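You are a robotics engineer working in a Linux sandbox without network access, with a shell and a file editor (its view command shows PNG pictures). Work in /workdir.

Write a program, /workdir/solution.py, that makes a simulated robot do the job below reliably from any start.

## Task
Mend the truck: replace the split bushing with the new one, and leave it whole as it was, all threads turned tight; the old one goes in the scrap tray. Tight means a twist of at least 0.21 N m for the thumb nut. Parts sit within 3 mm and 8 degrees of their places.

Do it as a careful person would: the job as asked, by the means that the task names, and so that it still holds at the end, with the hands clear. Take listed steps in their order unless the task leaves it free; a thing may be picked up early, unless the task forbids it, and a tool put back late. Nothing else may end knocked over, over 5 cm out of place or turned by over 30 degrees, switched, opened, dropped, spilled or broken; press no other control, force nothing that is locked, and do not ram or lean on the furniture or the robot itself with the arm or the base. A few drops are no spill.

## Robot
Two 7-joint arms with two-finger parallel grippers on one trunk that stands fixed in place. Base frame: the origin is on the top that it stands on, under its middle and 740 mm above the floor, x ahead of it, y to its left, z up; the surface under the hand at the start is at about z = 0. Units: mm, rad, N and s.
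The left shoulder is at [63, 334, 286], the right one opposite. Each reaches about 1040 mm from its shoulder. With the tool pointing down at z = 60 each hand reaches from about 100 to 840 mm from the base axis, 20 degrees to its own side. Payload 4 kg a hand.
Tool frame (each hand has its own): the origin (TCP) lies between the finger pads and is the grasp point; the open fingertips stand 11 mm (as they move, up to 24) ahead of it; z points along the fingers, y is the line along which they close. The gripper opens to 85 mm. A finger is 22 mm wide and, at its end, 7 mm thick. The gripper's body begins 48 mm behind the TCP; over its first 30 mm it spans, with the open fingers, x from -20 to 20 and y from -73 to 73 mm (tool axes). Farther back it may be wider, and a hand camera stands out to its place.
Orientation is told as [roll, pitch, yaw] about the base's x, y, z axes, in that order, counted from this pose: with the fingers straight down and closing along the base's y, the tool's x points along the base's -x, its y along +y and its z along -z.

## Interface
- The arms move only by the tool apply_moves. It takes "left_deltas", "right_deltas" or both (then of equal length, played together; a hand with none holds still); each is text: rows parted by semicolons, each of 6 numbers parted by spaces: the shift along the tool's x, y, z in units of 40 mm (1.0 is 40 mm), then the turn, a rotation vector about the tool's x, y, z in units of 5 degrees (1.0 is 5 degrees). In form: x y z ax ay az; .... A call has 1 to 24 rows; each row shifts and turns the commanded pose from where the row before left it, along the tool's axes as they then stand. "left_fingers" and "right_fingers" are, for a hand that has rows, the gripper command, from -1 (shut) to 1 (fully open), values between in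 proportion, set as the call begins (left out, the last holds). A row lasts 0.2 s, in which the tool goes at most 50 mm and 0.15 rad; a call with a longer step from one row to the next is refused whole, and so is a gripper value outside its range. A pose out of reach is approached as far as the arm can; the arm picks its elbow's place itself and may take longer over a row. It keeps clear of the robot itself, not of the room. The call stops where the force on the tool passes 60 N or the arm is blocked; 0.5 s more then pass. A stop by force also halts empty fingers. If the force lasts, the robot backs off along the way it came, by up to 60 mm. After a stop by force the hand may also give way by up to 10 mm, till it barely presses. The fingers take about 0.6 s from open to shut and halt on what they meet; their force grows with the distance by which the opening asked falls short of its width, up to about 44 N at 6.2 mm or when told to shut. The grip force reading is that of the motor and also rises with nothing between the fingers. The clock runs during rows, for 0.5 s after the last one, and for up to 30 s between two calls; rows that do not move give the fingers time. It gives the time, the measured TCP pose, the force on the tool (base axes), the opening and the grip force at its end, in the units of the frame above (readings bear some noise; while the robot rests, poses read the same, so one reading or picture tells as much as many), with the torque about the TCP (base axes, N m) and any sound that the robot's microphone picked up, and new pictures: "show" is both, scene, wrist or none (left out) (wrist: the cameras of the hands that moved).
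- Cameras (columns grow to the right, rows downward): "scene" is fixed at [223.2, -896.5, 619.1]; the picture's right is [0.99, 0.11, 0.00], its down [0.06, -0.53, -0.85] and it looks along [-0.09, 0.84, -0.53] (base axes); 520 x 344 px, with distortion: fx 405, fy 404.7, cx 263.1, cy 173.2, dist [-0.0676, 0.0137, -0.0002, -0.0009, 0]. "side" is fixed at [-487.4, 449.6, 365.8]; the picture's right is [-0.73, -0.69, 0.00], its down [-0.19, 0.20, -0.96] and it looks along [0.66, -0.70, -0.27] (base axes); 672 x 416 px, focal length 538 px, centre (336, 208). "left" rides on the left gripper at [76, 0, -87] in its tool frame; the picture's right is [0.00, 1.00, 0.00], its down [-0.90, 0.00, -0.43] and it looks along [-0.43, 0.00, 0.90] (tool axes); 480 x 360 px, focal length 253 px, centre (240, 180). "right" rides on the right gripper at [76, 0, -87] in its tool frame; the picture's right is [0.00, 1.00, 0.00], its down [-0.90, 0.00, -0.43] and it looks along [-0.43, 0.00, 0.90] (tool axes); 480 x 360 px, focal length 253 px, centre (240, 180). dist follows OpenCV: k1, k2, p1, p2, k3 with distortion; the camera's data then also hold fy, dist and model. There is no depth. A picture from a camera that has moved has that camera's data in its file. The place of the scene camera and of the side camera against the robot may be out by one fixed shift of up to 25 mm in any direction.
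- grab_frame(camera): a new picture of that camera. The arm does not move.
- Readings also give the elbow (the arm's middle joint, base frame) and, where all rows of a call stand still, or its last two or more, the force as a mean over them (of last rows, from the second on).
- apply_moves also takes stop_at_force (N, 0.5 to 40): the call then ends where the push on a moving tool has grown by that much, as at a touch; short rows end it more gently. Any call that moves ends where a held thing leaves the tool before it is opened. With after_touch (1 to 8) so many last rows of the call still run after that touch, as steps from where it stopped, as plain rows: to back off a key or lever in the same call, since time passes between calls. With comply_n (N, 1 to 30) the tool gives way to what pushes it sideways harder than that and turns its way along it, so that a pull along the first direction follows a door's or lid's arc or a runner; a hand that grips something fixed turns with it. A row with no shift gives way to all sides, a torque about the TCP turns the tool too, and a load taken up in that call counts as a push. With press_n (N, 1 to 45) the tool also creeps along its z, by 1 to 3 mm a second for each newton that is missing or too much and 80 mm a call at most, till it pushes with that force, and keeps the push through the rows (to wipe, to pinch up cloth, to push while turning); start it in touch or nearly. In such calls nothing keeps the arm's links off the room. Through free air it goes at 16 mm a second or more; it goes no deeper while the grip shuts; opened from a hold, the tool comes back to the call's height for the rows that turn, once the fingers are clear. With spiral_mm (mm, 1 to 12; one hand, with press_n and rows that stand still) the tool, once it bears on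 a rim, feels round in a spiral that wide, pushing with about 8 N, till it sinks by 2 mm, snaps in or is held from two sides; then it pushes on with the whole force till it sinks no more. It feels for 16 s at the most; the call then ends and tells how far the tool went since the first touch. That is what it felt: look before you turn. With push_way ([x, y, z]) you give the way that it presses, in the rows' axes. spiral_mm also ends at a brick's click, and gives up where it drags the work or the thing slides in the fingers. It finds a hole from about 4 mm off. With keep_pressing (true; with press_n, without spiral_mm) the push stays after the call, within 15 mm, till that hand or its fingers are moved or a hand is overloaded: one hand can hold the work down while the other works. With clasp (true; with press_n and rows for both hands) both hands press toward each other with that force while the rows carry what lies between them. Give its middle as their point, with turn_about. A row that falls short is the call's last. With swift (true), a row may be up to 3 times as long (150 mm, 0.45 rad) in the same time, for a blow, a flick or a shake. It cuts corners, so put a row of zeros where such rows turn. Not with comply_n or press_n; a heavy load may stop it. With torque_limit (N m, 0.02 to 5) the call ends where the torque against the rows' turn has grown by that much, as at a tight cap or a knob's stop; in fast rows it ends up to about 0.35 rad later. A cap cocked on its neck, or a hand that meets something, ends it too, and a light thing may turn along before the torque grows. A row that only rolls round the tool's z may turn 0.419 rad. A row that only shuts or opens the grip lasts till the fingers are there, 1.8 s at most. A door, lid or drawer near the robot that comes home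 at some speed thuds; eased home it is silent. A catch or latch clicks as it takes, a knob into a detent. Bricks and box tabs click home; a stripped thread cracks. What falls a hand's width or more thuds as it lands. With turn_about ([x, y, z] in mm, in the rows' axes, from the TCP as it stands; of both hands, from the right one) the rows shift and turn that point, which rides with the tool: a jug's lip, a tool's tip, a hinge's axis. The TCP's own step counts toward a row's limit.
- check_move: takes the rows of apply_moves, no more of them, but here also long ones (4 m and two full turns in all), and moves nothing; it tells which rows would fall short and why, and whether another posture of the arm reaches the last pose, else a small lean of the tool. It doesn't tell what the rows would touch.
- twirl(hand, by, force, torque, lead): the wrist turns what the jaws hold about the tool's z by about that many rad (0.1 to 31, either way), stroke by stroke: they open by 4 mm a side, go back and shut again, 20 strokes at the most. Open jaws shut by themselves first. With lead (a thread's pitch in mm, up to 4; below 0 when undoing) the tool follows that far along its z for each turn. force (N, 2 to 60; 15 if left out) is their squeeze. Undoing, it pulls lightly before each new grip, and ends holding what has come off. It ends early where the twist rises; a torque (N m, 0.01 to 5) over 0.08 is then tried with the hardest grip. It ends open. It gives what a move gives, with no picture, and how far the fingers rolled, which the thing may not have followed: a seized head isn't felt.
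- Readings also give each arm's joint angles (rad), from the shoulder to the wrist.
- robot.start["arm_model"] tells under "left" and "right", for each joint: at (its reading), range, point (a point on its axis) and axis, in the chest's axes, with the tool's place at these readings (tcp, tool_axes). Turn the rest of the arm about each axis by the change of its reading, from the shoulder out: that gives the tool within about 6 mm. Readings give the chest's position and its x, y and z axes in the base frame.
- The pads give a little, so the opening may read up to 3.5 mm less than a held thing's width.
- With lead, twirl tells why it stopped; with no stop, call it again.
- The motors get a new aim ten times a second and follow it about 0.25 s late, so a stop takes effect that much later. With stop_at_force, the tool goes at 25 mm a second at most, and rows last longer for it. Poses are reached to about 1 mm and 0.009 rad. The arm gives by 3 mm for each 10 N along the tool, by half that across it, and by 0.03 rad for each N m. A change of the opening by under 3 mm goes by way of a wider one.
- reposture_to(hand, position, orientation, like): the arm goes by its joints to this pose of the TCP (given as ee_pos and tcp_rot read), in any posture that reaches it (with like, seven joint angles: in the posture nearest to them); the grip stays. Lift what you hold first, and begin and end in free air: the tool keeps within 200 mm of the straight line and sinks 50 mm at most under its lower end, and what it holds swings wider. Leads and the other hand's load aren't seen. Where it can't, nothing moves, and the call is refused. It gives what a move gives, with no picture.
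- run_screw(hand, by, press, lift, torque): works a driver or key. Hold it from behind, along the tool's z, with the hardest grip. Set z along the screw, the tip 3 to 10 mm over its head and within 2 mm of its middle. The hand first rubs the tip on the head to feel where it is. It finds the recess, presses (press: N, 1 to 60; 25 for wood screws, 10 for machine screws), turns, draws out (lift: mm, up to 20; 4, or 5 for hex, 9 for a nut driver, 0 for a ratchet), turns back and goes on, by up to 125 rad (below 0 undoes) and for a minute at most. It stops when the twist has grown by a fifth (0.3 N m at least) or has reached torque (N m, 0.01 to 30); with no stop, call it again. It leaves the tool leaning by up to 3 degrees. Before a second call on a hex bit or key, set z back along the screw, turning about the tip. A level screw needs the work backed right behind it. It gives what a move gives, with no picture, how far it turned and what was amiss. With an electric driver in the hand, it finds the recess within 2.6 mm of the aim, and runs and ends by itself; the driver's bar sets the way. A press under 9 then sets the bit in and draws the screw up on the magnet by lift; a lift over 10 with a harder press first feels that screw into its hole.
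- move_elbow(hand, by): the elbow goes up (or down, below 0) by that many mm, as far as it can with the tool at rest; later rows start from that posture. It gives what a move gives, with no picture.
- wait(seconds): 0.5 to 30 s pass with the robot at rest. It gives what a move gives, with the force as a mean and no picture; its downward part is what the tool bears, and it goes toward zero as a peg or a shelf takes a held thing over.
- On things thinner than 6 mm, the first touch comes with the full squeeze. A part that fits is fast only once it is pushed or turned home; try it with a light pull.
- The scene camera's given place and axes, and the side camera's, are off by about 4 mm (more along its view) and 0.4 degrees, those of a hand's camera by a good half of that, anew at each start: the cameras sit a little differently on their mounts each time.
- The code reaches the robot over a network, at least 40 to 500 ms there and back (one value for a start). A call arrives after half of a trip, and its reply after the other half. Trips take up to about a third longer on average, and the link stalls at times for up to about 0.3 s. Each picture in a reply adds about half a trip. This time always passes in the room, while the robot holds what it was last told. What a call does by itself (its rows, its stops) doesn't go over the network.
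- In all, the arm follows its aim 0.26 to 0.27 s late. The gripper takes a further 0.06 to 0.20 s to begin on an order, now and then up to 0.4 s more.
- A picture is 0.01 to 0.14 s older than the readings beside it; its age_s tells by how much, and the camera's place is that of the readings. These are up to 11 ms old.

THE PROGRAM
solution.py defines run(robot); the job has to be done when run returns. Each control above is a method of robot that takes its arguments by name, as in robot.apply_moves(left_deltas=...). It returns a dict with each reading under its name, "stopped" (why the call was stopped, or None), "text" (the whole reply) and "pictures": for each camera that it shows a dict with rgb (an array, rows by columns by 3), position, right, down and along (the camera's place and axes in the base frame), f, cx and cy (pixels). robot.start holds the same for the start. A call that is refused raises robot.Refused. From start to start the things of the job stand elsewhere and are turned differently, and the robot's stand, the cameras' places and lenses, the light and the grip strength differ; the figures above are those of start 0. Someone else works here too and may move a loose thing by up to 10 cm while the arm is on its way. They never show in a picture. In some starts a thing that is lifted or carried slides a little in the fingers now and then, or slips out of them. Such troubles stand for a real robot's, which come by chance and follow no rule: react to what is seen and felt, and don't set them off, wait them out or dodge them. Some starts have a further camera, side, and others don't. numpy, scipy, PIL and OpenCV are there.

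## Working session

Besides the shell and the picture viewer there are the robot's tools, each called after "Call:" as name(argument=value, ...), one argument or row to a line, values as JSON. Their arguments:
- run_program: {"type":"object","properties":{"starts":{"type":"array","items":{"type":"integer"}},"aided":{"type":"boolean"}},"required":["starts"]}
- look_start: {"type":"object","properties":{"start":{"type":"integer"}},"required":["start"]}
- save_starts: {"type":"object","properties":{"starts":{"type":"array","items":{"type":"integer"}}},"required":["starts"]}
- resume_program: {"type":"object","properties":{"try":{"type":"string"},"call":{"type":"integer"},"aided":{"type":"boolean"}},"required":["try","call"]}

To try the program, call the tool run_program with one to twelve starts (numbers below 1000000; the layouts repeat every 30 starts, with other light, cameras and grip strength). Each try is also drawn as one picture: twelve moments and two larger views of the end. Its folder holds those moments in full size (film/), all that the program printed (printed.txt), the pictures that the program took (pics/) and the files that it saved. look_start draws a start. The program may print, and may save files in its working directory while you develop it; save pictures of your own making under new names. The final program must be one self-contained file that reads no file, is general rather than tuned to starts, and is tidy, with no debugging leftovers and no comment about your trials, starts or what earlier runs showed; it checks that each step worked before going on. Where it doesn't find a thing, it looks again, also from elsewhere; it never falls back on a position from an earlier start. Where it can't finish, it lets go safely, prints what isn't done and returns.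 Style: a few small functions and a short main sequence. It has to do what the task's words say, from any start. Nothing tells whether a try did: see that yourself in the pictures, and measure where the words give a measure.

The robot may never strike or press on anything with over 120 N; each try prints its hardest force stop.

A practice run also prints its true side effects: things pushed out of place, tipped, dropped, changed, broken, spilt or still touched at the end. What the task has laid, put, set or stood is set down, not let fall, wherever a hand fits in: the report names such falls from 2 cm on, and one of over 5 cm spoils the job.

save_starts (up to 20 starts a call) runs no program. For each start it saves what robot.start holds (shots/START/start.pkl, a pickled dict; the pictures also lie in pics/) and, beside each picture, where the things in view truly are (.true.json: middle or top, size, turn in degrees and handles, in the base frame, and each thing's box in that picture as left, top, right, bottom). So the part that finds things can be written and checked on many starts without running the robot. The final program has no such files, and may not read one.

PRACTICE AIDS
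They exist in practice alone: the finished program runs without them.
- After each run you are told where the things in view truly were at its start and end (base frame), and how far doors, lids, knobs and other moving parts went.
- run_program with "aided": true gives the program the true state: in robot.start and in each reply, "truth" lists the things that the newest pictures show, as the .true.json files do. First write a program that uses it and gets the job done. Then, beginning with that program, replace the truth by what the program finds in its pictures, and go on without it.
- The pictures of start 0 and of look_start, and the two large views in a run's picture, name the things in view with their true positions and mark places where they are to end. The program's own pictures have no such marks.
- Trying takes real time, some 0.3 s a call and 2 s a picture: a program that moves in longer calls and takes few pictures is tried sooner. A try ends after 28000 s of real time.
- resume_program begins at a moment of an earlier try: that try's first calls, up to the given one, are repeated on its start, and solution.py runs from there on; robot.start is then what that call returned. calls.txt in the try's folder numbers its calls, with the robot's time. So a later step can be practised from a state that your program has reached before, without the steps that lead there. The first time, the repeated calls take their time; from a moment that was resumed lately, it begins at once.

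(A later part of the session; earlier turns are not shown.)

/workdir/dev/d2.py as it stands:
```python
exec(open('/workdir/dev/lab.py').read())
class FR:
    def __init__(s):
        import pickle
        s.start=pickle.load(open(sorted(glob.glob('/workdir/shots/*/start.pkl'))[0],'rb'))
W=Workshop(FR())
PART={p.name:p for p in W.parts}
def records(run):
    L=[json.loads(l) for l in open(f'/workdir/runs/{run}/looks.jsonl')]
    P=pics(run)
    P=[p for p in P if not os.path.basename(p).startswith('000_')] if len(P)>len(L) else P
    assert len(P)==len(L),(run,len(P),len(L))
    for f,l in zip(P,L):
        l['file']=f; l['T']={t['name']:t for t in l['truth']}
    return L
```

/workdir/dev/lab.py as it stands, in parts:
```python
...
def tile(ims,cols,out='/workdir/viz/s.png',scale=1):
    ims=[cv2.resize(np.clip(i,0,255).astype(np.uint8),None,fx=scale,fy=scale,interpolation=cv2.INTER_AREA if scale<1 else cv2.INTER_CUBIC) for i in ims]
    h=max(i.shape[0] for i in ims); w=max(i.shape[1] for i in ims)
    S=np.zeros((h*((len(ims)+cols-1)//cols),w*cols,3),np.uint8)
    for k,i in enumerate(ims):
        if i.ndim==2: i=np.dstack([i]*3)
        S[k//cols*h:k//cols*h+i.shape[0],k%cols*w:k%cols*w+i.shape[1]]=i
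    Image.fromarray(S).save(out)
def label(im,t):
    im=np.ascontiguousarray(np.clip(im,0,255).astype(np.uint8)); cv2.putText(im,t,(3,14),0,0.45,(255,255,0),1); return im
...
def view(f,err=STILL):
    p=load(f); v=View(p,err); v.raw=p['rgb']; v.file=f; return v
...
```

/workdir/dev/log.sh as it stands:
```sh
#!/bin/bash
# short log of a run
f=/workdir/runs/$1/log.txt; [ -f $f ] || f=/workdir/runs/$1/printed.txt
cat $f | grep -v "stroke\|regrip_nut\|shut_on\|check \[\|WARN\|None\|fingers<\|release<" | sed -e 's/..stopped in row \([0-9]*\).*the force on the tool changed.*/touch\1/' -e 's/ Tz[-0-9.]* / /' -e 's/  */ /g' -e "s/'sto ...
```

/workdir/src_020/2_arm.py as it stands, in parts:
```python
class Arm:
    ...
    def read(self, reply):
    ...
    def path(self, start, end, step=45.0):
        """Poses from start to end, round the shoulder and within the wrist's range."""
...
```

View /workdir/viz/s.png

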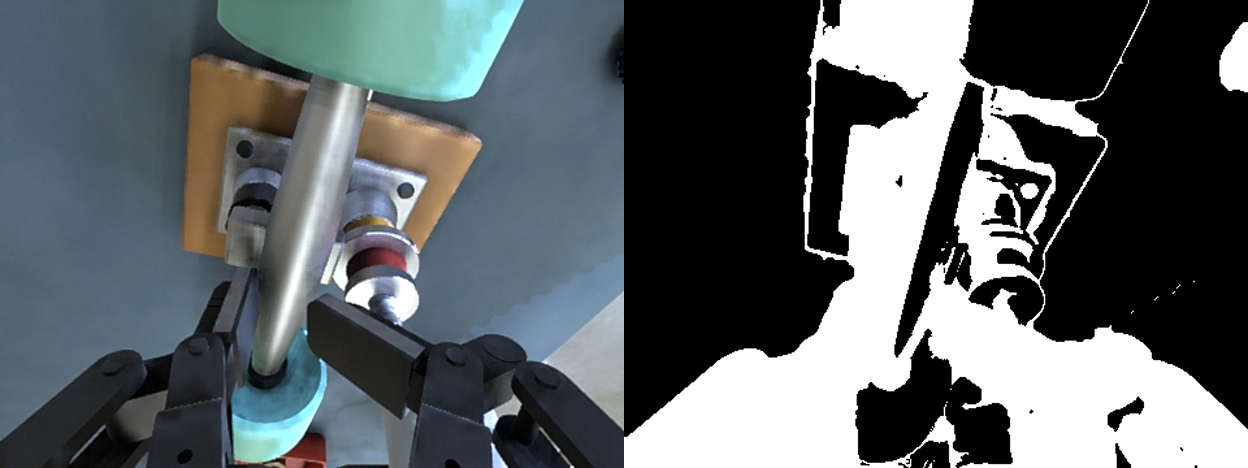

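```bash
cd /workdir && cat src/*.py > solution.py && python -c "import solution" && rm -f log.txt
```

```text
(no output)
```

Call:
run_program(
  starts=[60,61,62,63,64,65,66,67,68,69,70,71],
  aided=true,
)

```text
start 60: the program ran to its end; ended at 656 s after 386 calls; force stops 0; side effects: none; picture: runs/021_start60/film.png
truly, at the start (base frame, mm): new bushing middle [31.0, -220.0, 8.0], turned 78.0 degrees; wheel hanger middle [164.0, -150.0, 67.0], turned -90.0 degrees; cone bushing middle [140.0, -150.0, 67.0], turned -90.0 degrees; thick washer middle [140.0, -150.0, 76.0], turned -90.0 degrees; thumb nut middle [140.0, -150.0, 87.0], turned -90.0 degrees; split bushing middle [140.0, -150.0, 48.0], turned -90.0 degrees; truck scrap top [120.0, 180.0, 4.0], turned -90.0 degrees; leaflet middle [478.0, -199.0, 133.0], turned -73.0 degrees; peg board middle [160.0, -500.0, 11.0], turned -90.0 degrees; sun stick middle [460.0, 190.0, 9.0], turned -179.0 degrees
truly, at the end (base frame, mm): new bushing middle [140.0, -150.0, 47.0], turned 78.0 degrees; wheel hanger middle [165.0, -150.0, 67.0], turned -91.0 degrees; cone bushing middle [139.0, -150.0, 67.0], turned -113.0 degrees; thick washer middle [139.0, -150.0, 76.0], turned 92.0 degrees; thumb nut middle [140.0, -150.0, 87.0], turned -15.0 degrees; split bushing middle [121.0, 183.0, 12.0], turned 28.0 degrees; truck scrap top [119.0, 180.0, 4.0], turned -90.0 degrees; leaflet middle [478.0, -199.0, 133.0], turned -73.0 degrees; scrap tray middle [119.0, 180.0, 14.0], turned -90.0 degrees; peg board middle [160.0, -500.0, 11.0], turned -90.0 degrees

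start 61: the program ran to its end; ended at 617 s after 389 calls; force stops 0; side effects: none; picture: runs/021_start61/film.png
truly, at the start (base frame, mm): new bushing middle [257.0, -289.0, 8.0], turned -90.0 degrees; wheel hanger middle [164.0, -150.0, 67.0], turned -90.0 degrees; cone bushing middle [140.0, -150.0, 67.0], turned -90.0 degrees; thick washer middle [140.0, -150.0, 76.0], turned -90.0 degrees; thumb nut middle [140.0, -150.0, 87.0], turned -90.0 degrees; split bushing middle [140.0, -150.0, 48.0], turned -90.0 degrees; truck scrap top [120.0, 180.0, 4.0], turned -90.0 degrees; leaflet middle [462.0, -243.0, 133.0], turned -86.0 degrees; peg board middle [160.0, -500.0, 11.0], turned -90.0 degrees; sun stick middle [460.0, 190.0, 9.0], turned -179.0 degrees
truly, at the end (base frame, mm): new bushing middle [140.0, -150.0, 47.0], turned -91.0 degrees; wheel hanger middle [165.0, -150.0, 67.0], turned -90.0 degrees; cone bushing middle [140.0, -150.0, 67.0], turned -89.0 degrees; thick washer middle [140.0, -150.0, 76.0], turned -89.0 degrees; thumb nut middle [140.0, -150.0, 87.0], turned 127.0 degrees; split bushing middle [119.0, 181.0, 12.0], turned 43.0 degrees; truck scrap top [120.0, 180.0, 4.0], turned -90.0 degrees; leaflet middle [462.0, -243.0, 133.0], turned -86.0 degrees; scrap tray middle [120.0, 180.0, 14.0], turned -90.0 degrees; peg board middle [160.0, -500.0, 11.0], turned -90.0 degrees

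start 62: the program ran to its end; ended at 618 s after 372 calls; force stops 0; side effects: none; picture: runs/021_start62/film.png
truly, at the start (base frame, mm): new bushing middle [290.0, -262.0, 8.0], turned 157.0 degrees; wheel hanger middle [164.0, -150.0, 67.0], turned -90.0 degrees; cone bushing middle [140.0, -150.0, 67.0], turned -90.0 degrees; thick washer middle [140.0, -150.0, 76.0], turned -90.0 degrees; thumb nut middle [140.0, -150.0, 87.0], turned -90.0 degrees; split bushing middle [140.0, -150.0, 48.0], turned -90.0 degrees; truck scrap top [120.0, 180.0, 4.0], turned -90.0 degrees; leaflet middle [475.0, -262.0, 133.0], turned -74.0 degrees; sun stick middle [460.0, 190.0, 9.0], turned -179.0 degrees; peg board middle [160.0, -500.0, 11.0], turned -90.0 degrees
truly, at the end (base frame, mm): new bushing middle [140.0, -150.0, 47.0], turned 157.0 degrees; wheel hanger middle [165.0, -150.0, 67.0], turned -90.0 degrees; cone bushing middle [140.0, -150.0, 67.0], turned -91.0 degrees; thick washer middle [140.0, -150.0, 76.0], turned -91.0 degrees; thumb nut middle [140.0, -150.0, 87.0], turned -170.0 degrees; split bushing middle [119.0, 174.0, 12.0], turned 39.0 degrees; truck scrap top [120.0, 180.0, 4.0], turned -90.0 degrees; leaflet middle [475.0, -262.0, 133.0], turned -74.0 degrees; scrap tray middle [120.0, 180.0, 14.0], turned -90.0 degrees; peg board middle [160.0, -500.0, 11.0], turned -90.0 degrees

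start 63: the program ran to its end; ended at 876 s after 424 calls; force stops 0; side effects: none; picture: runs/021_start63/film.png
truly, at the start (base frame, mm): new bushing middle [422.0, -604.0, 18.0], turned 107.0 degrees; wheel hanger middle [293.0, -344.0, 67.0], turned -45.0 degrees; cone bushing middle [276.0, -361.0, 67.0], turned -45.0 degrees; thick washer middle [276.0, -361.0, 76.0], turned -45.0 degrees; thumb nut middle [276.0, -361.0, 87.0], turned -45.0 degrees; split bushing middle [276.0, -361.0, 48.0], turned -45.0 degrees; truck scrap top [28.0, -141.0, 4.0], turned -45.0 degrees; peg board middle [407.0, -597.0, 11.0], turned -44.0 degrees; leaflet middle [453.0, -138.0, 133.0], turned -59.0 degrees
truly, at the end (base frame, mm): new bushing middle [275.0, -360.0, 47.0], turned 32.0 degrees; wheel hanger middle [293.0, -343.0, 67.0], turned -46.0 degrees; cone bushing middle [275.0, -360.0, 67.0], turned 14.0 degrees; thick washer middle [275.0, -361.0, 76.0], turned 137.0 degrees; thumb nut middle [276.0, -361.0, 87.0], turned -33.0 degrees; split bushing middle [31.0, -142.0, 12.0], turned 130.0 degrees; truck scrap top [28.0, -141.0, 4.0], turned -45.0 degrees; leaflet middle [453.0, -138.0, 133.0], turned -59.0 degrees; peg board middle [407.0, -597.0, 11.0], turned -44.0 degrees; sun stick middle [262.0, 106.0, 9.0], turned -134.0 degrees; scrap tray middle [28.0, -141.0, 14.0], turned -45.0 degrees

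start 64: the program ran to its end; ended at 773 s after 425 calls; force stops 0; side effects: none; picture: runs/021_start64/film.png
truly, at the start (base frame, mm): new bushing middle [507.0, -648.0, 18.0], turned 177.0 degrees; wheel hanger middle [293.0, -344.0, 67.0], turned -45.0 degrees; cone bushing middle [276.0, -361.0, 67.0], turned -45.0 degrees; thick washer middle [276.0, -361.0, 76.0], turned -45.0 degrees; thumb nut middle [276.0, -361.0, 87.0], turned -45.0 degrees; split bushing middle [276.0, -361.0, 48.0], turned -45.0 degrees; truck scrap top [28.0, -141.0, 4.0], turned -45.0 degrees; leaflet middle [411.0, -156.0, 133.0], turned -51.0 degrees; peg board middle [506.0, -682.0, 11.0], turned -80.0 degrees; sun stick middle [262.0, 106.0, 9.0], turned -134.0 degrees
truly, at the end (base frame, mm): new bushing middle [276.0, -361.0, 47.0], turned -168.0 degrees; wheel hanger middle [293.0, -343.0, 67.0], turned -46.0 degrees; cone bushing middle [275.0, -361.0, 67.0], turned 46.0 degrees; thick washer middle [275.0, -361.0, 76.0], turned -44.0 degrees; thumb nut middle [276.0, -361.0, 87.0], turned -6.0 degrees; split bushing middle [29.0, -140.0, 12.0], turned 90.0 degrees; truck scrap top [28.0, -142.0, 4.0], turned -45.0 degrees; leaflet middle [411.0, -156.0, 133.0], turned -51.0 degrees; sun stick middle [262.0, 106.0, 9.0], turned -134.0 degrees; scrap tray middle [28.0, -142.0, 14.0], turned -45.0 degrees
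Trying again: something beside the new bushing is in the fingers' way.
Trying again: something beside the new bushing is in the fingers' way.

start 65: the program ran to its end; ended at 793 s after 473 calls; force stops 0; side effects: none; picture: runs/021_start65/film.png
truly, at the start (base frame, mm): new bushing middle [398.0, -257.0, 8.0], turned 34.0 degrees; wheel hanger middle [293.0, -344.0, 67.0], turned -45.0 degrees; cone bushing middle [276.0, -361.0, 67.0], turned -45.0 degrees; thick washer middle [276.0, -361.0, 76.0], turned -45.0 degrees; thumb nut middle [276.0, -361.0, 87.0], turned -45.0 degrees; split bushing middle [276.0, -361.0, 48.0], turned -45.0 degrees; truck scrap top [28.0, -141.0, 4.0], turned -45.0 degrees; leaflet middle [523.0, -157.0, 133.0], turned -39.0 degrees; peg board middle [537.0, -594.0, 11.0], turned -45.0 degrees; sun stick middle [262.0, 106.0, 9.0], turned -134.0 degrees
truly, at the end (base frame, mm): new bushing middle [276.0, -360.0, 47.0], turned -11.0 degrees; wheel hanger middle [293.0, -343.0, 67.0], turned -46.0 degrees; cone bushing middle [275.0, -361.0, 67.0], turned -45.0 degrees; thick washer middle [275.0, -361.0, 76.0], turned -30.0 degrees; thumb nut middle [276.0, -361.0, 87.0], turned -177.0 degrees; split bushing middle [26.0, -139.0, 12.0], turned 102.0 degrees; truck scrap top [28.0, -142.0, 4.0], turned -45.0 degrees; leaflet middle [523.0, -157.0, 133.0], turned -39.0 degrees; sun stick middle [262.0, 106.0, 9.0], turned -134.0 degrees; scrap tray middle [28.0, -142.0, 14.0], turned -45.0 degrees; peg board middle [537.0, -594.0, 11.0], turned -45.0 degrees
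Trying again: the wheel hanger has slid in the fingers.
Trying again: the thumb nut has slipped out of the fingers.

start 66: the program ran to its end; ended at 291 s after 173 calls; force stops 2, the hardest at 63 N; side effects: none; picture: runs/021_start66/film.png
truly, at the start (base frame, mm): new bushing middle [412.0, -555.0, 8.0], turned 170.0 degrees; wheel hanger middle [293.0, -344.0, 67.0], turned -45.0 degrees; cone bushing middle [276.0, -361.0, 67.0], turned -45.0 degrees; thick washer middle [276.0, -361.0, 76.0], turned -45.0 degrees; thumb nut middle [276.0, -361.0, 87.0], turned -45.0 degrees; split bushing middle [276.0, -361.0, 48.0], turned -45.0 degrees; truck scrap top [28.0, -141.0, 4.0], turned -45.0 degrees; leaflet middle [538.0, -54.0, 133.0], turned -46.0 degrees; peg board middle [537.0, -594.0, 11.0], turned -45.0 degrees; sun stick middle [262.0, 106.0, 9.0], turned -134.0 degrees
truly, at the end (base frame, mm): new bushing middle [412.0, -555.0, 8.0], turned 170.0 degrees; wheel hanger middle [293.0, -343.0, 66.0], turned -44.0 degrees; cone bushing middle [276.0, -361.0, 67.0], turned -41.0 degrees; thick washer middle [275.0, -361.0, 76.0], turned -33.0 degrees; thumb nut middle [285.0, -336.0, 84.0], turned -143.0 degrees; split bushing middle [276.0, -360.0, 48.0], turned -44.0 degrees; truck scrap top [28.0, -141.0, 4.0], turned -45.0 degrees; sun stick middle [262.0, 106.0, 9.0], turned -134.0 degrees; leaflet middle [538.0, -54.0, 133.0], turned -46.0 degrees; scrap tray middle [28.0, -141.0, 14.0], turned -45.0 degrees; peg board middle [537.0, -594.0, 11.0], turned -45.0 degrees
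Trying again: the thumb nut has slipped out of the fingers.
Trying again: the fingers have missed the thumb nut.
Trying again: the right hand does not get to [ 300. -350.   86.].
Trying again: the right hand does not get to [ 300. -350.   86.].
Trying again: the right hand does not get to [ 300. -350.   86.].
Trying again: the right hand does not get to [ 300. -350.   86.].
Trying again: the right hand does not get to [ 300. -350.   86.].
Trying again: the right hand does not get to [ 300. -350.   86.].
Stopped: the thumb nut could not be put in its place. Not done: take off the thumb nut; take off the thick washer; take off the cone bushing; take off the wheel hanger; scrap the split bushing; mount the new bushing; mount the wheel hanger; mount the cone bushing; mount the thick washer; screw on the thumb nut; check the finished truck.

start 67: the program ran to its end; ended at 283 s after 140 calls; force stops 0; side effects: none; picture: runs/021_start67/film.png
truly, at the start (base frame, mm): new bushing middle [393.0, -313.0, 8.0], turned -118.0 degrees; wheel hanger middle [293.0, -344.0, 67.0], turned -45.0 degrees; cone bushing middle [276.0, -361.0, 67.0], turned -45.0 degrees; thick washer middle [276.0, -361.0, 76.0], turned -45.0 degrees; thumb nut middle [276.0, -361.0, 87.0], turned -45.0 degrees; split bushing middle [276.0, -361.0, 48.0], turned -45.0 degrees; truck scrap top [28.0, -141.0, 4.0], turned -45.0 degrees; leaflet middle [528.0, -229.0, 133.0], turned -38.0 degrees; peg board middle [537.0, -594.0, 11.0], turned -45.0 degrees
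truly, at the end (base frame, mm): new bushing middle [393.0, -313.0, 8.0], turned -118.0 degrees; wheel hanger middle [293.0, -343.0, 66.0], turned -44.0 degrees; cone bushing middle [276.0, -361.0, 67.0], turned -44.0 degrees; thick washer middle [276.0, -360.0, 76.0], turned -44.0 degrees; thumb nut middle [219.0, -140.0, 8.0], turned 146.0 degrees; split bushing middle [276.0, -361.0, 48.0], turned -45.0 degrees; truck scrap top [28.0, -141.0, 4.0], turned -45.0 degrees; leaflet middle [528.0, -229.0, 133.0], turned -38.0 degrees; sun stick middle [262.0, 106.0, 9.0], turned -134.0 degrees; scrap tray middle [28.0, -141.0, 14.0], turned -45.0 degrees; peg board middle [537.0, -594.0, 11.0], turned -45.0 degrees
Trying again: there is no room for the thick washer.
Trying again: there is no room for the thick washer.
Trying again: there is no room for the thick washer.
Trying again: there is no room for the thick washer.
Trying again: there is no room for the thick washer.
Trying again: there is no room for the thick washer.
Trying again: there is no room for the thick washer.
Trying again: there is no room for the thick washer.
Stopped: the thick washer could not be put in its place. Not done: take off the thick washer; take off the cone bushing; take off the wheel hanger; scrap the split bushing; mount the new bushing; mount the wheel hanger; mount the cone bushing; mount the thick washer; screw on the thumb nut; check the finished truck.

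start 68: the program ran to its end; ended at 678 s after 424 calls; force stops 0; side effects: none; picture: runs/021_start68/film.png
truly, at the start (base frame, mm): new bushing middle [671.0, -582.0, 18.0], turned -107.0 degrees; wheel hanger middle [363.0, -414.0, 67.0], turned -45.0 degrees; cone bushing middle [346.0, -431.0, 67.0], turned -45.0 degrees; thick washer middle [346.0, -431.0, 76.0], turned -45.0 degrees; thumb nut middle [346.0, -431.0, 87.0], turned -45.0 degrees; split bushing middle [346.0, -431.0, 48.0], turned -45.0 degrees; leaflet middle [529.0, -226.0, 133.0], turned -63.0 degrees; sun stick middle [332.0, 35.0, 9.0], turned -134.0 degrees; peg board middle [675.0, -584.0, 11.0], turned -15.0 degrees
truly, at the end (base frame, mm): new bushing middle [347.0, -431.0, 47.0], turned -91.0 degrees; wheel hanger middle [364.0, -414.0, 67.0], turned -45.0 degrees; cone bushing middle [346.0, -431.0, 67.0], turned -88.0 degrees; thick washer middle [346.0, -431.0, 76.0], turned -44.0 degrees; thumb nut middle [346.0, -431.0, 87.0], turned 173.0 degrees; split bushing middle [97.0, -211.0, 12.0], turned 56.0 degrees; truck scrap top [99.0, -212.0, 4.0], turned -45.0 degrees; leaflet middle [543.0, -229.0, 133.0], turned -60.0 degrees; sun stick middle [332.0, 35.0, 9.0], turned -134.0 degrees; scrap tray middle [99.0, -212.0, 14.0], turned -45.0 degrees; peg board middle [676.0, -584.0, 11.0], turned -15.0 degrees
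Trying again: the cone bushing has slid in the fingers.

start 69: the program ran to its end; ended at 771 s after 403 calls; force stops 0; side effects: none; picture: runs/021_start69/film.png
truly, at the start (base frame, mm): new bushing middle [404.0, -565.0, 8.0], turned 103.0 degrees; wheel hanger middle [293.0, -344.0, 67.0], turned -45.0 degrees; cone bushing middle [276.0, -361.0, 67.0], turned -45.0 degrees; thick washer middle [276.0, -361.0, 76.0], turned -45.0 degrees; thumb nut middle [276.0, -361.0, 87.0], turned -45.0 degrees; split bushing middle [276.0, -361.0, 48.0], turned -45.0 degrees; truck scrap top [28.0, -141.0, 4.0], turned -45.0 degrees; leaflet middle [589.0, -226.0, 133.0], turned -38.0 degrees; peg board middle [537.0, -594.0, 11.0], turned -45.0 degrees; sun stick middle [262.0, 106.0, 9.0], turned -134.0 degrees
truly, at the end (base frame, mm): new bushing middle [275.0, -361.0, 47.0], turned -1.0 degrees; wheel hanger middle [293.0, -343.0, 67.0], turned -45.0 degrees; cone bushing middle [276.0, -361.0, 67.0], turned -44.0 degrees; thick washer middle [275.0, -361.0, 76.0], turned -104.0 degrees; thumb nut middle [276.0, -361.0, 87.0], turned 54.0 degrees; split bushing middle [32.0, -140.0, 12.0], turned 130.0 degrees; truck scrap top [28.0, -141.0, 4.0], turned -45.0 degrees; leaflet middle [589.0, -226.0, 133.0], turned -38.0 degrees; sun stick middle [262.0, 106.0, 9.0], turned -134.0 degrees; scrap tray middle [28.0, -141.0, 14.0], turned -45.0 degrees; peg board middle [537.0, -594.0, 11.0], turned -45.0 degrees

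start 70: the program ran to its end; ended at 1016 s after 551 calls; force stops 0; side effects: none; picture: runs/021_start70/film.png
truly, at the start (base frame, mm): new bushing middle [451.0, -450.0, 8.0], turned 178.0 degrees; wheel hanger middle [293.0, -344.0, 67.0], turned -45.0 degrees; cone bushing middle [276.0, -361.0, 67.0], turned -45.0 degrees; thick washer middle [276.0, -361.0, 76.0], turned -45.0 degrees; thumb nut middle [276.0, -361.0, 87.0], turned -45.0 degrees; split bushing middle [276.0, -361.0, 48.0], turned -45.0 degrees; leaflet middle [455.0, -149.0, 133.0], turned -48.0 degrees; peg board middle [537.0, -594.0, 11.0], turned -45.0 degrees
truly, at the end (base frame, mm): new bushing middle [276.0, -361.0, 47.0], turned 74.0 degrees; wheel hanger middle [293.0, -343.0, 67.0], turned -46.0 degrees; cone bushing middle [275.0, -360.0, 67.0], turned -133.0 degrees; thick washer middle [275.0, -361.0, 76.0], turned -135.0 degrees; thumb nut middle [276.0, -361.0, 87.0], turned 165.0 degrees; split bushing middle [30.0, -138.0, 12.0], turned 132.0 degrees; truck scrap top [28.0, -141.0, 4.0], turned -45.0 degrees; leaflet middle [455.0, -149.0, 133.0], turned -48.0 degrees; sun stick middle [262.0, 106.0, 9.0], turned -134.0 degrees; scrap tray middle [28.0, -141.0, 14.0], turned -45.0 degrees; peg board middle [537.0, -594.0, 11.0], turned -45.0 degrees
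Trying again: the cone bushing does not go down the kingpin.

start 71: the program ran to its end; ended at 973 s after 510 calls; force stops 0; side effects: none; picture: runs/021_start71/film.png
truly, at the start (base frame, mm): new bushing middle [466.0, -375.0, 8.0], turned -59.0 degrees; wheel hanger middle [293.0, -344.0, 67.0], turned -45.0 degrees; cone bushing middle [276.0, -361.0, 67.0], turned -45.0 degrees; thick washer middle [276.0, -361.0, 76.0], turned -45.0 degrees; thumb nut middle [276.0, -361.0, 87.0], turned -45.0 degrees; split bushing middle [276.0, -361.0, 48.0], turned -45.0 degrees; truck scrap top [28.0, -141.0, 4.0], turned -45.0 degrees; leaflet middle [401.0, -113.0, 133.0], turned -47.0 degrees; peg board middle [537.0, -594.0, 11.0], turned -45.0 degrees; sun stick middle [262.0, 106.0, 9.0], turned -134.0 degrees
truly, at the end (base frame, mm): new bushing middle [276.0, -360.0, 47.0], turned -136.0 degrees; wheel hanger middle [293.0, -343.0, 67.0], turned -46.0 degrees; cone bushing middle [275.0, -360.0, 67.0], turned -45.0 degrees; thick washer middle [276.0, -361.0, 76.0], turned -166.0 degrees; thumb nut middle [276.0, -361.0, 87.0], turned 75.0 degrees; split bushing middle [29.0, -140.0, 12.0], turned 91.0 degrees; truck scrap top [28.0, -142.0, 4.0], turned -45.0 degrees; leaflet middle [401.0, -113.0, 133.0], turned -47.0 degrees; sun stick middle [262.0, 106.0, 9.0], turned -134.0 degrees; scrap tray middle [28.0, -142.0, 14.0], turned -45.0 degrees; peg board middle [537.0, -594.0, 11.0], turned -45.0 degrees
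Trying again: the thick washer does not go down the kingpin.
```

```bash
cd /workdir; bash dev/log.sh 021_start67 | sed -e 's/hanger.*cone/cone/' -e 's/split.*//' | cut -c1-150 | grep -v "look \|survey\|orbit" | sed -n 1,40p; grep "check \[" runs/021_start67/log.txt | sed -n '8,30p' | cut -c1-230
```

```text
== find the truck, the new bushing and the scrap tray
 find truck: [0.0, 0.0, (0.85), (0.82)] [ 276.2 -359.4 0. ] [ 0. 0. 45.] []
 11.4 travel<make_way_for l 5 [244.7 132.8 376.2] e[0.8 0.5 0.3] y0.1 t0.1 F[-0.7 0.7 -0.2] w85.2 
 12.5 travel<make_way_for l 2 [244.5 132.5 350.3] e[0.6 0.2 0.3] y0.1 t0.2 F[0.4 0.6 0.2] w85.2 
 find truck: [(0.88), (0.88), (0.88), (0.86)] [ 274.6 -359. 0. ] [ 0. 0. 45.] []
 truck [ 276.4 -360. 0. ] [ 0. 0. 45.] 0.8789633 [-1.48 0.82 -1.6 ] [-0.06 -0.05 0. ]
 truck [ 276.4 -360.2 0. ] [ 0. 0. 45.] 0.85555464 [-0.17 -0.34 -0.34] [-0.06 0.02 0.02]
 find new bushing: [(0.89), 0.0, (0.95), (0.97), (0.94), (0.94), (0.98), (0.95), (0.98), (0.52), (0.96), (0.97)] [ 393. -312. 2.4] [0. 0. 0.] [[0.93],
 find scrap tray: [0.0, (0.47), 0.0, (0.47), (0.46), (0.6), (0.5), 0.0, 0.0, 0.0, 0.0, 0.0] [ 34.9 -141.5 0. ] [ 0. 0. 134.6] []
 chosen, cost 55, clash 0 8 top 160
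== take off the thumb nut
 50.4 travel<unscrew r 3 [ 276.2 -359.2 159.9] e[-0.2 1. -0.1] y52.0 t0.2 F[ 0.3 -0.4 0.2] w85.0 
 51.5 travel<unscrew r 2 [ 275.2 -359.5 155.4] e[-1.2 0.7 0.4] y51.9 t0.2 F[0.1 0.3 0.6] w85.0 
 153.1 unscrew<take r 5 [ 276. -361.2 118. ] e[-0.5 -1. -4.9] y-67.3 t0.2 F[-1.9 -2.3 0.3] w28.4 touch3
 166.8 unscrew<take r 5 [ 276.3 -362.1 118.9] e[ 0. -2.1 -4.9] y-67.9 t0.2 F[-2.9 -2.6 -0.6] w29.7 touch3
 182.9 unscrew<take r 5 [ 276.7 -361.4 122.8] e[ 0.2 -1.7 -2.1] y-67.8 t0.2 F[ 0.5 -1. 0.8] w30.1 touch5
 197.2 unscrew<take r 5 [ 276. -361.1 119.4] e[-0.3 -0.9 -5.4] y-68.0 t0.2 F[-1. 0.2 -0.1] w29.9 touch3
 210.4 unscrew<take r 5 [ 275.8 -360.7 120. ] e[-0.1 0.2 -5.4] y-68.1 t0.3 F[0. 0. 0.1] w30.2 touch3
 225.2 unscrew<take r 5 [ 277.6 -360.3 124.8] e[ 1.2 -0.4 -0.2] y-67.8 t0.4 F[-1.9 -1.3 1.5] w28.7 
 226.8 unscrew<take r 4 [ 277.4 -359.1 138.3] e[ 1. 0.8 -0.7] y-67.9 t0.3 F[ 0.7 0.4 -0.5] w28.7 H[ 0.3 -0.2 22.3]t1 
 chosen, cost 46, clash 0 0 top 169
 228.6 travel<park r 2 [ 276.6 -358.6 168.9] e[-0.1 1.1 0.1] y-67.9 t0.3 F[-0.6 0.2 0. ] w28.7 H[ 0.8 -0.2 21.9]t1 
 231.5 travel<park r 10 [ 219.2 -139.9 169. ] e[-0.8 0.1 0.2] y0.0 t0.1 F[ 0.1 0.4 -0.1] w28.7 H[ 0.2 -0.1 22. ]t0 
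 237.4 travel<park r 0 [ 219.9 -140.2 169.1] e[ 0.1 -0.2 0.2] y-0.3 t0.2 F[ 0. 0.5 -0.6] w28.7 H[ 0.9 0.3 22.1]t0 
 239.0 travel<park r 4 [ 219.6 -142.1 64.3] e[-0.4 -2.1 -1.6] y-0.2 t0.2 F[ 0.1 -0.3 -1.3] w28.7 H[ 0.6 0.2 22.3]t0 
 240.1 set_down<park r 2 [ 219.6 -140.6 60.1] e[-0.4 -0.6 -0.8] y-0.2 t0.2 F[ 0.3 -0.2 0.1] w28.7 H[ 0.6 -0.3 22.1]t0 
 242.9 slide<set_down r 11 [ 219.5 -140.2 30.2] e[-0.5 0. 7.5] y-0.2 t0.2 F[-0.1 0.8 0.4] w28.7 H[ 0.5 0.3 22.2]t0 touch10
 244.0 slide<set_down r 3 [ 219.7 -139.5 30.4] e[0.2 0.5 7.7] y-0.2 t0.2 F[ 0.4 -1. -0.3] w28.7 H[ 0.7 0.6 22.4]t0 touch2
 find thumb nut: [(0.82)] [ 220.5 -139. -0.8] [0. 0. 0.] [[0.68], [0.59], 0.25, 0.31]
== take off the thick washer
 chosen, cost 21, clash 0 0 top 158
 248.8 travel<hover_over r 3 [ 219.7 -140.1 156.7] e[-0.2 -0.6 -1.6] y-0.1 t0.2 F[ 0.2 -0.4 -0.3] w41.7 
 253.2 travel<hover_over r 18 [ 279. -357.7 158.2] e[ 1.1 1. -0.1] y-134.7 t4.8 F[ 0.5 -0.4 -0.3] w41.7 
 255.4 pick<take r 3 [ 278. -358.4 131.5] e[ 0.1 0.3 -0.8] y-134.7 t4.9 F[ 0.3 -0.3 0.3] w41.7 
 258.1 pick<take r 10 [ 278.2 -358.5 97.3] e[ 0.3 0.2 -1. ] y-134.8 t5.1 F[0.1 0. 1. ] w41.7 
 262.2 slide<pick r 8 [ 278.2 -358.6 132.5] e[ 0.2 -0.1 0.9] y-134.8 t5.1 F[0.3 0.3 0.6] w26.9 H[-1.4 0.1 20.7]t3 
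!! Trying again: there is no room for the thick washer.
!! Trying again: there is no room for the thick washer.
!! Trying again: there is no room for the thick washer.
!! Trying again: there is no room for the thick washer.
       check [ 276.4 -360.   160. ] [-180.     0.  -142.9] every row is in reach
       check [ 340.  -455.3   41.6] [-180.    11.5  -90. ] every row is in reach
       check [ 220.  -140.    30.9] [180.   0. 180.] every row is in reach
       check [ 277.9 -358.7   98.3] [180.   5.  45.] every row is in reach
```

View /workdir/runs/021_start67/bench.png

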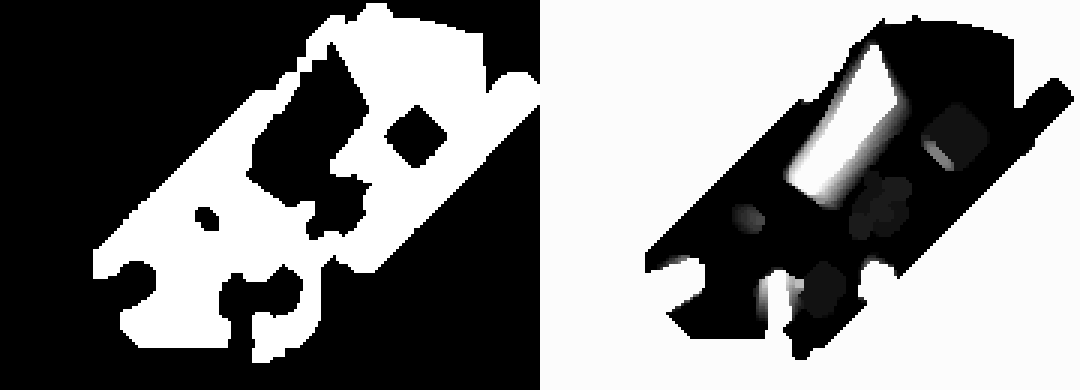

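```bash
cd /workdir && bash dev/log.sh 021_start66 | sed -e 's/new.*hanger/hanger/' -e 's/split.*//' | cut -c1-190 | sed -n '/== take off the thumb/,$p' | sed -n 4,45p; python - <<'E'
exec(open('/workdir/dev/d2.py').read())
L=records('021_start66')
tile([label(view(l['file']).raw*1.3,os.path.basename(l['file'])) for l in L[12:18]],3)
E
```

```text
 149.4 unscrew<take r 5 [ 275.9 -360.7 117.9] e[-0.6 0.6 -4.9] y-68.3 t0.1 F[-0.5 -0.1 -0.8] w28.7 touch3
 165.4 unscrew<take r 5 [ 275.6 -360.3 118.9] e[-0.7 1. -5. ] y-67.7 t0.2 F[-3. 3.7 -0.6] w29.7 touch3
 181.4 unscrew<take r 5 [ 276.3 -360.8 122.6] e[-0.6 0.7 -2.4] y-67.7 t0.2 F[-0.5 0.8 -0.4] w30.2 touch5
 195.6 unscrew<take r 5 [ 276.2 -361.1 124.3] e[-0.2 0.3 -0.8] y-67.8 t0.3 F[-1.9 3.7 -1.3] w28.2 
 197.1 unscrew<take r 4 [ 275.5 -361.1 139.2] e[-0.9 0.3 0.1] y-68.1 t0.1 F[-0.1 -0.8 0. ] w28.2 H[-1. 0.2 23.2]t0 
 chosen, cost 45, clash 0 0 top 169
 199.4 travel<park r 2 [ 275.1 -360.4 169. ] e[-1. 0.9 -0.1] y-68.1 t0.2 F[-0.3 1. 0. ] w20.2 H[17.4 19.6 84. ]t163 ['stopped in row 2 (right hand): the held thing left the tool; the command
!! Trying again: the thumb nut has slipped out of the fingers.
 207.9 travel<unscrew r 0 [ 274.9 -360.3 229. ] e[-0.1 -0. -0.1] y-67.9 t0.2 F[-0.3 0.6 -0.6] w42.3 
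 213.4 travel<unscrew r 24 [ 275.8 -361.2 228.4] e[-0.4 -0.1 -0.7] y93.0 t0.2 F[-1.1 0.3 0. ] w42.3 
 215.3 travel<unscrew r 6 [ 276.4 -361. 228.9] e[0.1 0.3 0. ] y51.7 t0.0 F[ 0. 0. -0.7] w42.3 
 216.6 travel<unscrew r 3 [ 277.1 -360.2 154.7] e[ 0.7 1.1 -0.3] y51.8 t0.1 F[ 0.3 -0.2 0. ] w42.3 
!! Trying again: the fingers have missed the thumb nut.
 228.0 travel<orbit r 3 [ 276.5 -361.1 177.9] e[ 0.1 0.2 -0.8] y36.8 t0.2 F[ 0.8 0.6 -0.5] w42.2 
 229.1 travel<orbit r 2 [ 277.1 -360.4 170.3] e[0.7 0.9 0.3] y36.9 t0.2 F[ 0.3 0.4 -0.4] w42.2 
 look hanger[293, -343, 66]y-44t3 cone[276, -361, 67]y-44t3 washer[276, -361, 77]y-43t3 nut[287, -337, 85]y-140t163 
 232.6 travel<orbit r 12 [ 276.2 -361.2 169.4] e[-0.2 0.1 -0.7] y126.7 t0.2 F[0.1 0. 0.7] w42.2 
 look hanger[293, -343, 66]y-44t3 cone[276, -361, 67]y-44t3 washer[276, -361, 77]y-43t3 nut[287, -337, 85]y-140t163 
 236.1 travel<orbit r 12 [ 276. -362. 171.] e[-0.4 -0.7 1. ] y-143.1 t0.1 F[-0.3 -0.7 -0.7] w42.2 
 look hanger[293, -343, 66]y-44t3 cone[276, -361, 67]y-44t3 washer[276, -361, 77]y-43t3 nut[287, -337, 85]y-140t163 
 239.7 travel<orbit r 12 [ 276.9 -361.8 171. ] e[ 0.5 -0.5 0.7] y-53.1 t0.0 F[0.2 0.4 0. ] w42.2 
 look hanger[293, -343, 66]y-44t3 cone[276, -361, 67]y-44t3 washer[276, -361, 77]y-43t3 nut[287, -337, 85]y-140t163 
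 find thumb nut: [(0.42), (0.51), (0.46), (0.52)] [ 306.3 -355.5 11.5] [0. 0. 0.] [0.44, 0.46, [0.5, 0.5], [0.54], [0.6], [0.56], [0.67], [0.61], [0.53], [0.52], [0.56, 0.5], [0.56], [0.6], 
 244.1 travel<orbit r 5 [ 275.9 -361.1 329.9] e[-0.7 0.3 -0.1] y-53.2 t0.1 F[-0.3 0.3 0.1] w42.2 
 look hanger[293, -343, 66]y-44t3 cone[276, -361, 67]y-44t3 washer[276, -361, 77]y-43t3 nut[287, -337, 85]y-140t163 
 247.7 travel<orbit r 12 [ 275.9 -360.6 329.4] e[-0.5 0.7 -0.6] y-143.2 t0.1 F[ 0.5 -0.3 0.1] w42.2 
 look hanger[293, -343, 66]y-44t3 cone[276, -361, 67]y-44t3 washer[276, -361, 77]y-43t3 nut[287, -337, 85]y-140t163 
 251.2 travel<orbit r 12 [ 274.8 -361.5 329.1] e[-1.6 -0.2 -0.9] y126.9 t0.3 F[0.2 0. 0.1] w42.2 
 look hanger[293, -343, 66]y-44t3 cone[276, -361, 67]y-44t3 washer[276, -361, 77]y-43t3 nut[287, -337, 85]y-140t163 
 255.6 travel<orbit r 0 [ 276.1 -361.4 329.9] e[ 0.1 -0.1 0.2] y126.8 t0.0 F[0.8 0.6 0.4] w42.2 
 258.6 travel<orbit r 12 [ 276.6 -361.6 329.1] e[ 0.2 -0.3 -0.9] y36.9 t0.2 F[-0.8 0.5 -0.2] w42.2 
 look hanger[293, -343, 66]y-44t3 cone[276, -361, 67]y-44t3 washer[276, -361, 77]y-43t3 nut[287, -337, 85]y-140t163 
 find thumb nut: [(0.61), (0.53), (0.56), (0.48)] [ 298.4 -349.2 -5.4] [0. 0. 0.] [[0.68, 0.53], [0.67, 0.52], [0.57, 0.56, 0.54], [0.58, 0.57, 0.53], [0.53], [0.54], [0.58], [0.57], [0.53, 
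 chosen, cost 126, clash 28 151 top 330
 265.7 travel<hover_over r 15 [ 300.1 -350.8 329.6] e[-0.2 -0.6 -0.1] y149.8 t5.1 F[-0.2 0.4 0.6] w42.2 
 267.7 travel<hover_over r 7 [ 297.8 -349.5 114.8] e[-2.5 0.7 28.5] y149.7 t5.8 F[ 0.3 -0.2 1.7] w46.9 [, 'stopped in row 7 (right hand): the force on the tool passed its limit at 60 N (the 
 268.8 travel<hover_over r 2 [ 296.6 -354.6 111.6] e[-3.7 -4.4 25.3] y150.1 t6.6 F[2.8 0.5 1.5] w47.3 [, 'stopped in row 2 (right hand): the force on the tool passed its limit at 63 N (the r
 270.6 travel<hover_over r 2 [ 294.8 -354.5 93.7] e[-5.5 -4.3 7.4] y149.8 t5.3 F[ -7.3 -11.4 40.8] w59.2 []
!! Trying again: the right hand does not get to [ 300. -350. 86.].
 chosen, cost 119, clash 28 151 top 86
 272.0 travel<hover_over r 2 [ 294.9 -354.6 93.7] e[-5.4 -4.4 7.4] y149.7 t5.3 F[ -7.4 -11. 39. ] w59.2 []
 273.0 travel<hover_over r 2 [ 295. -354.6 93.6] e[-5.3 -4.4 7.3] y149.7 t5.3 F[ -7.7 -11.9 35.4] w59.2 []
```

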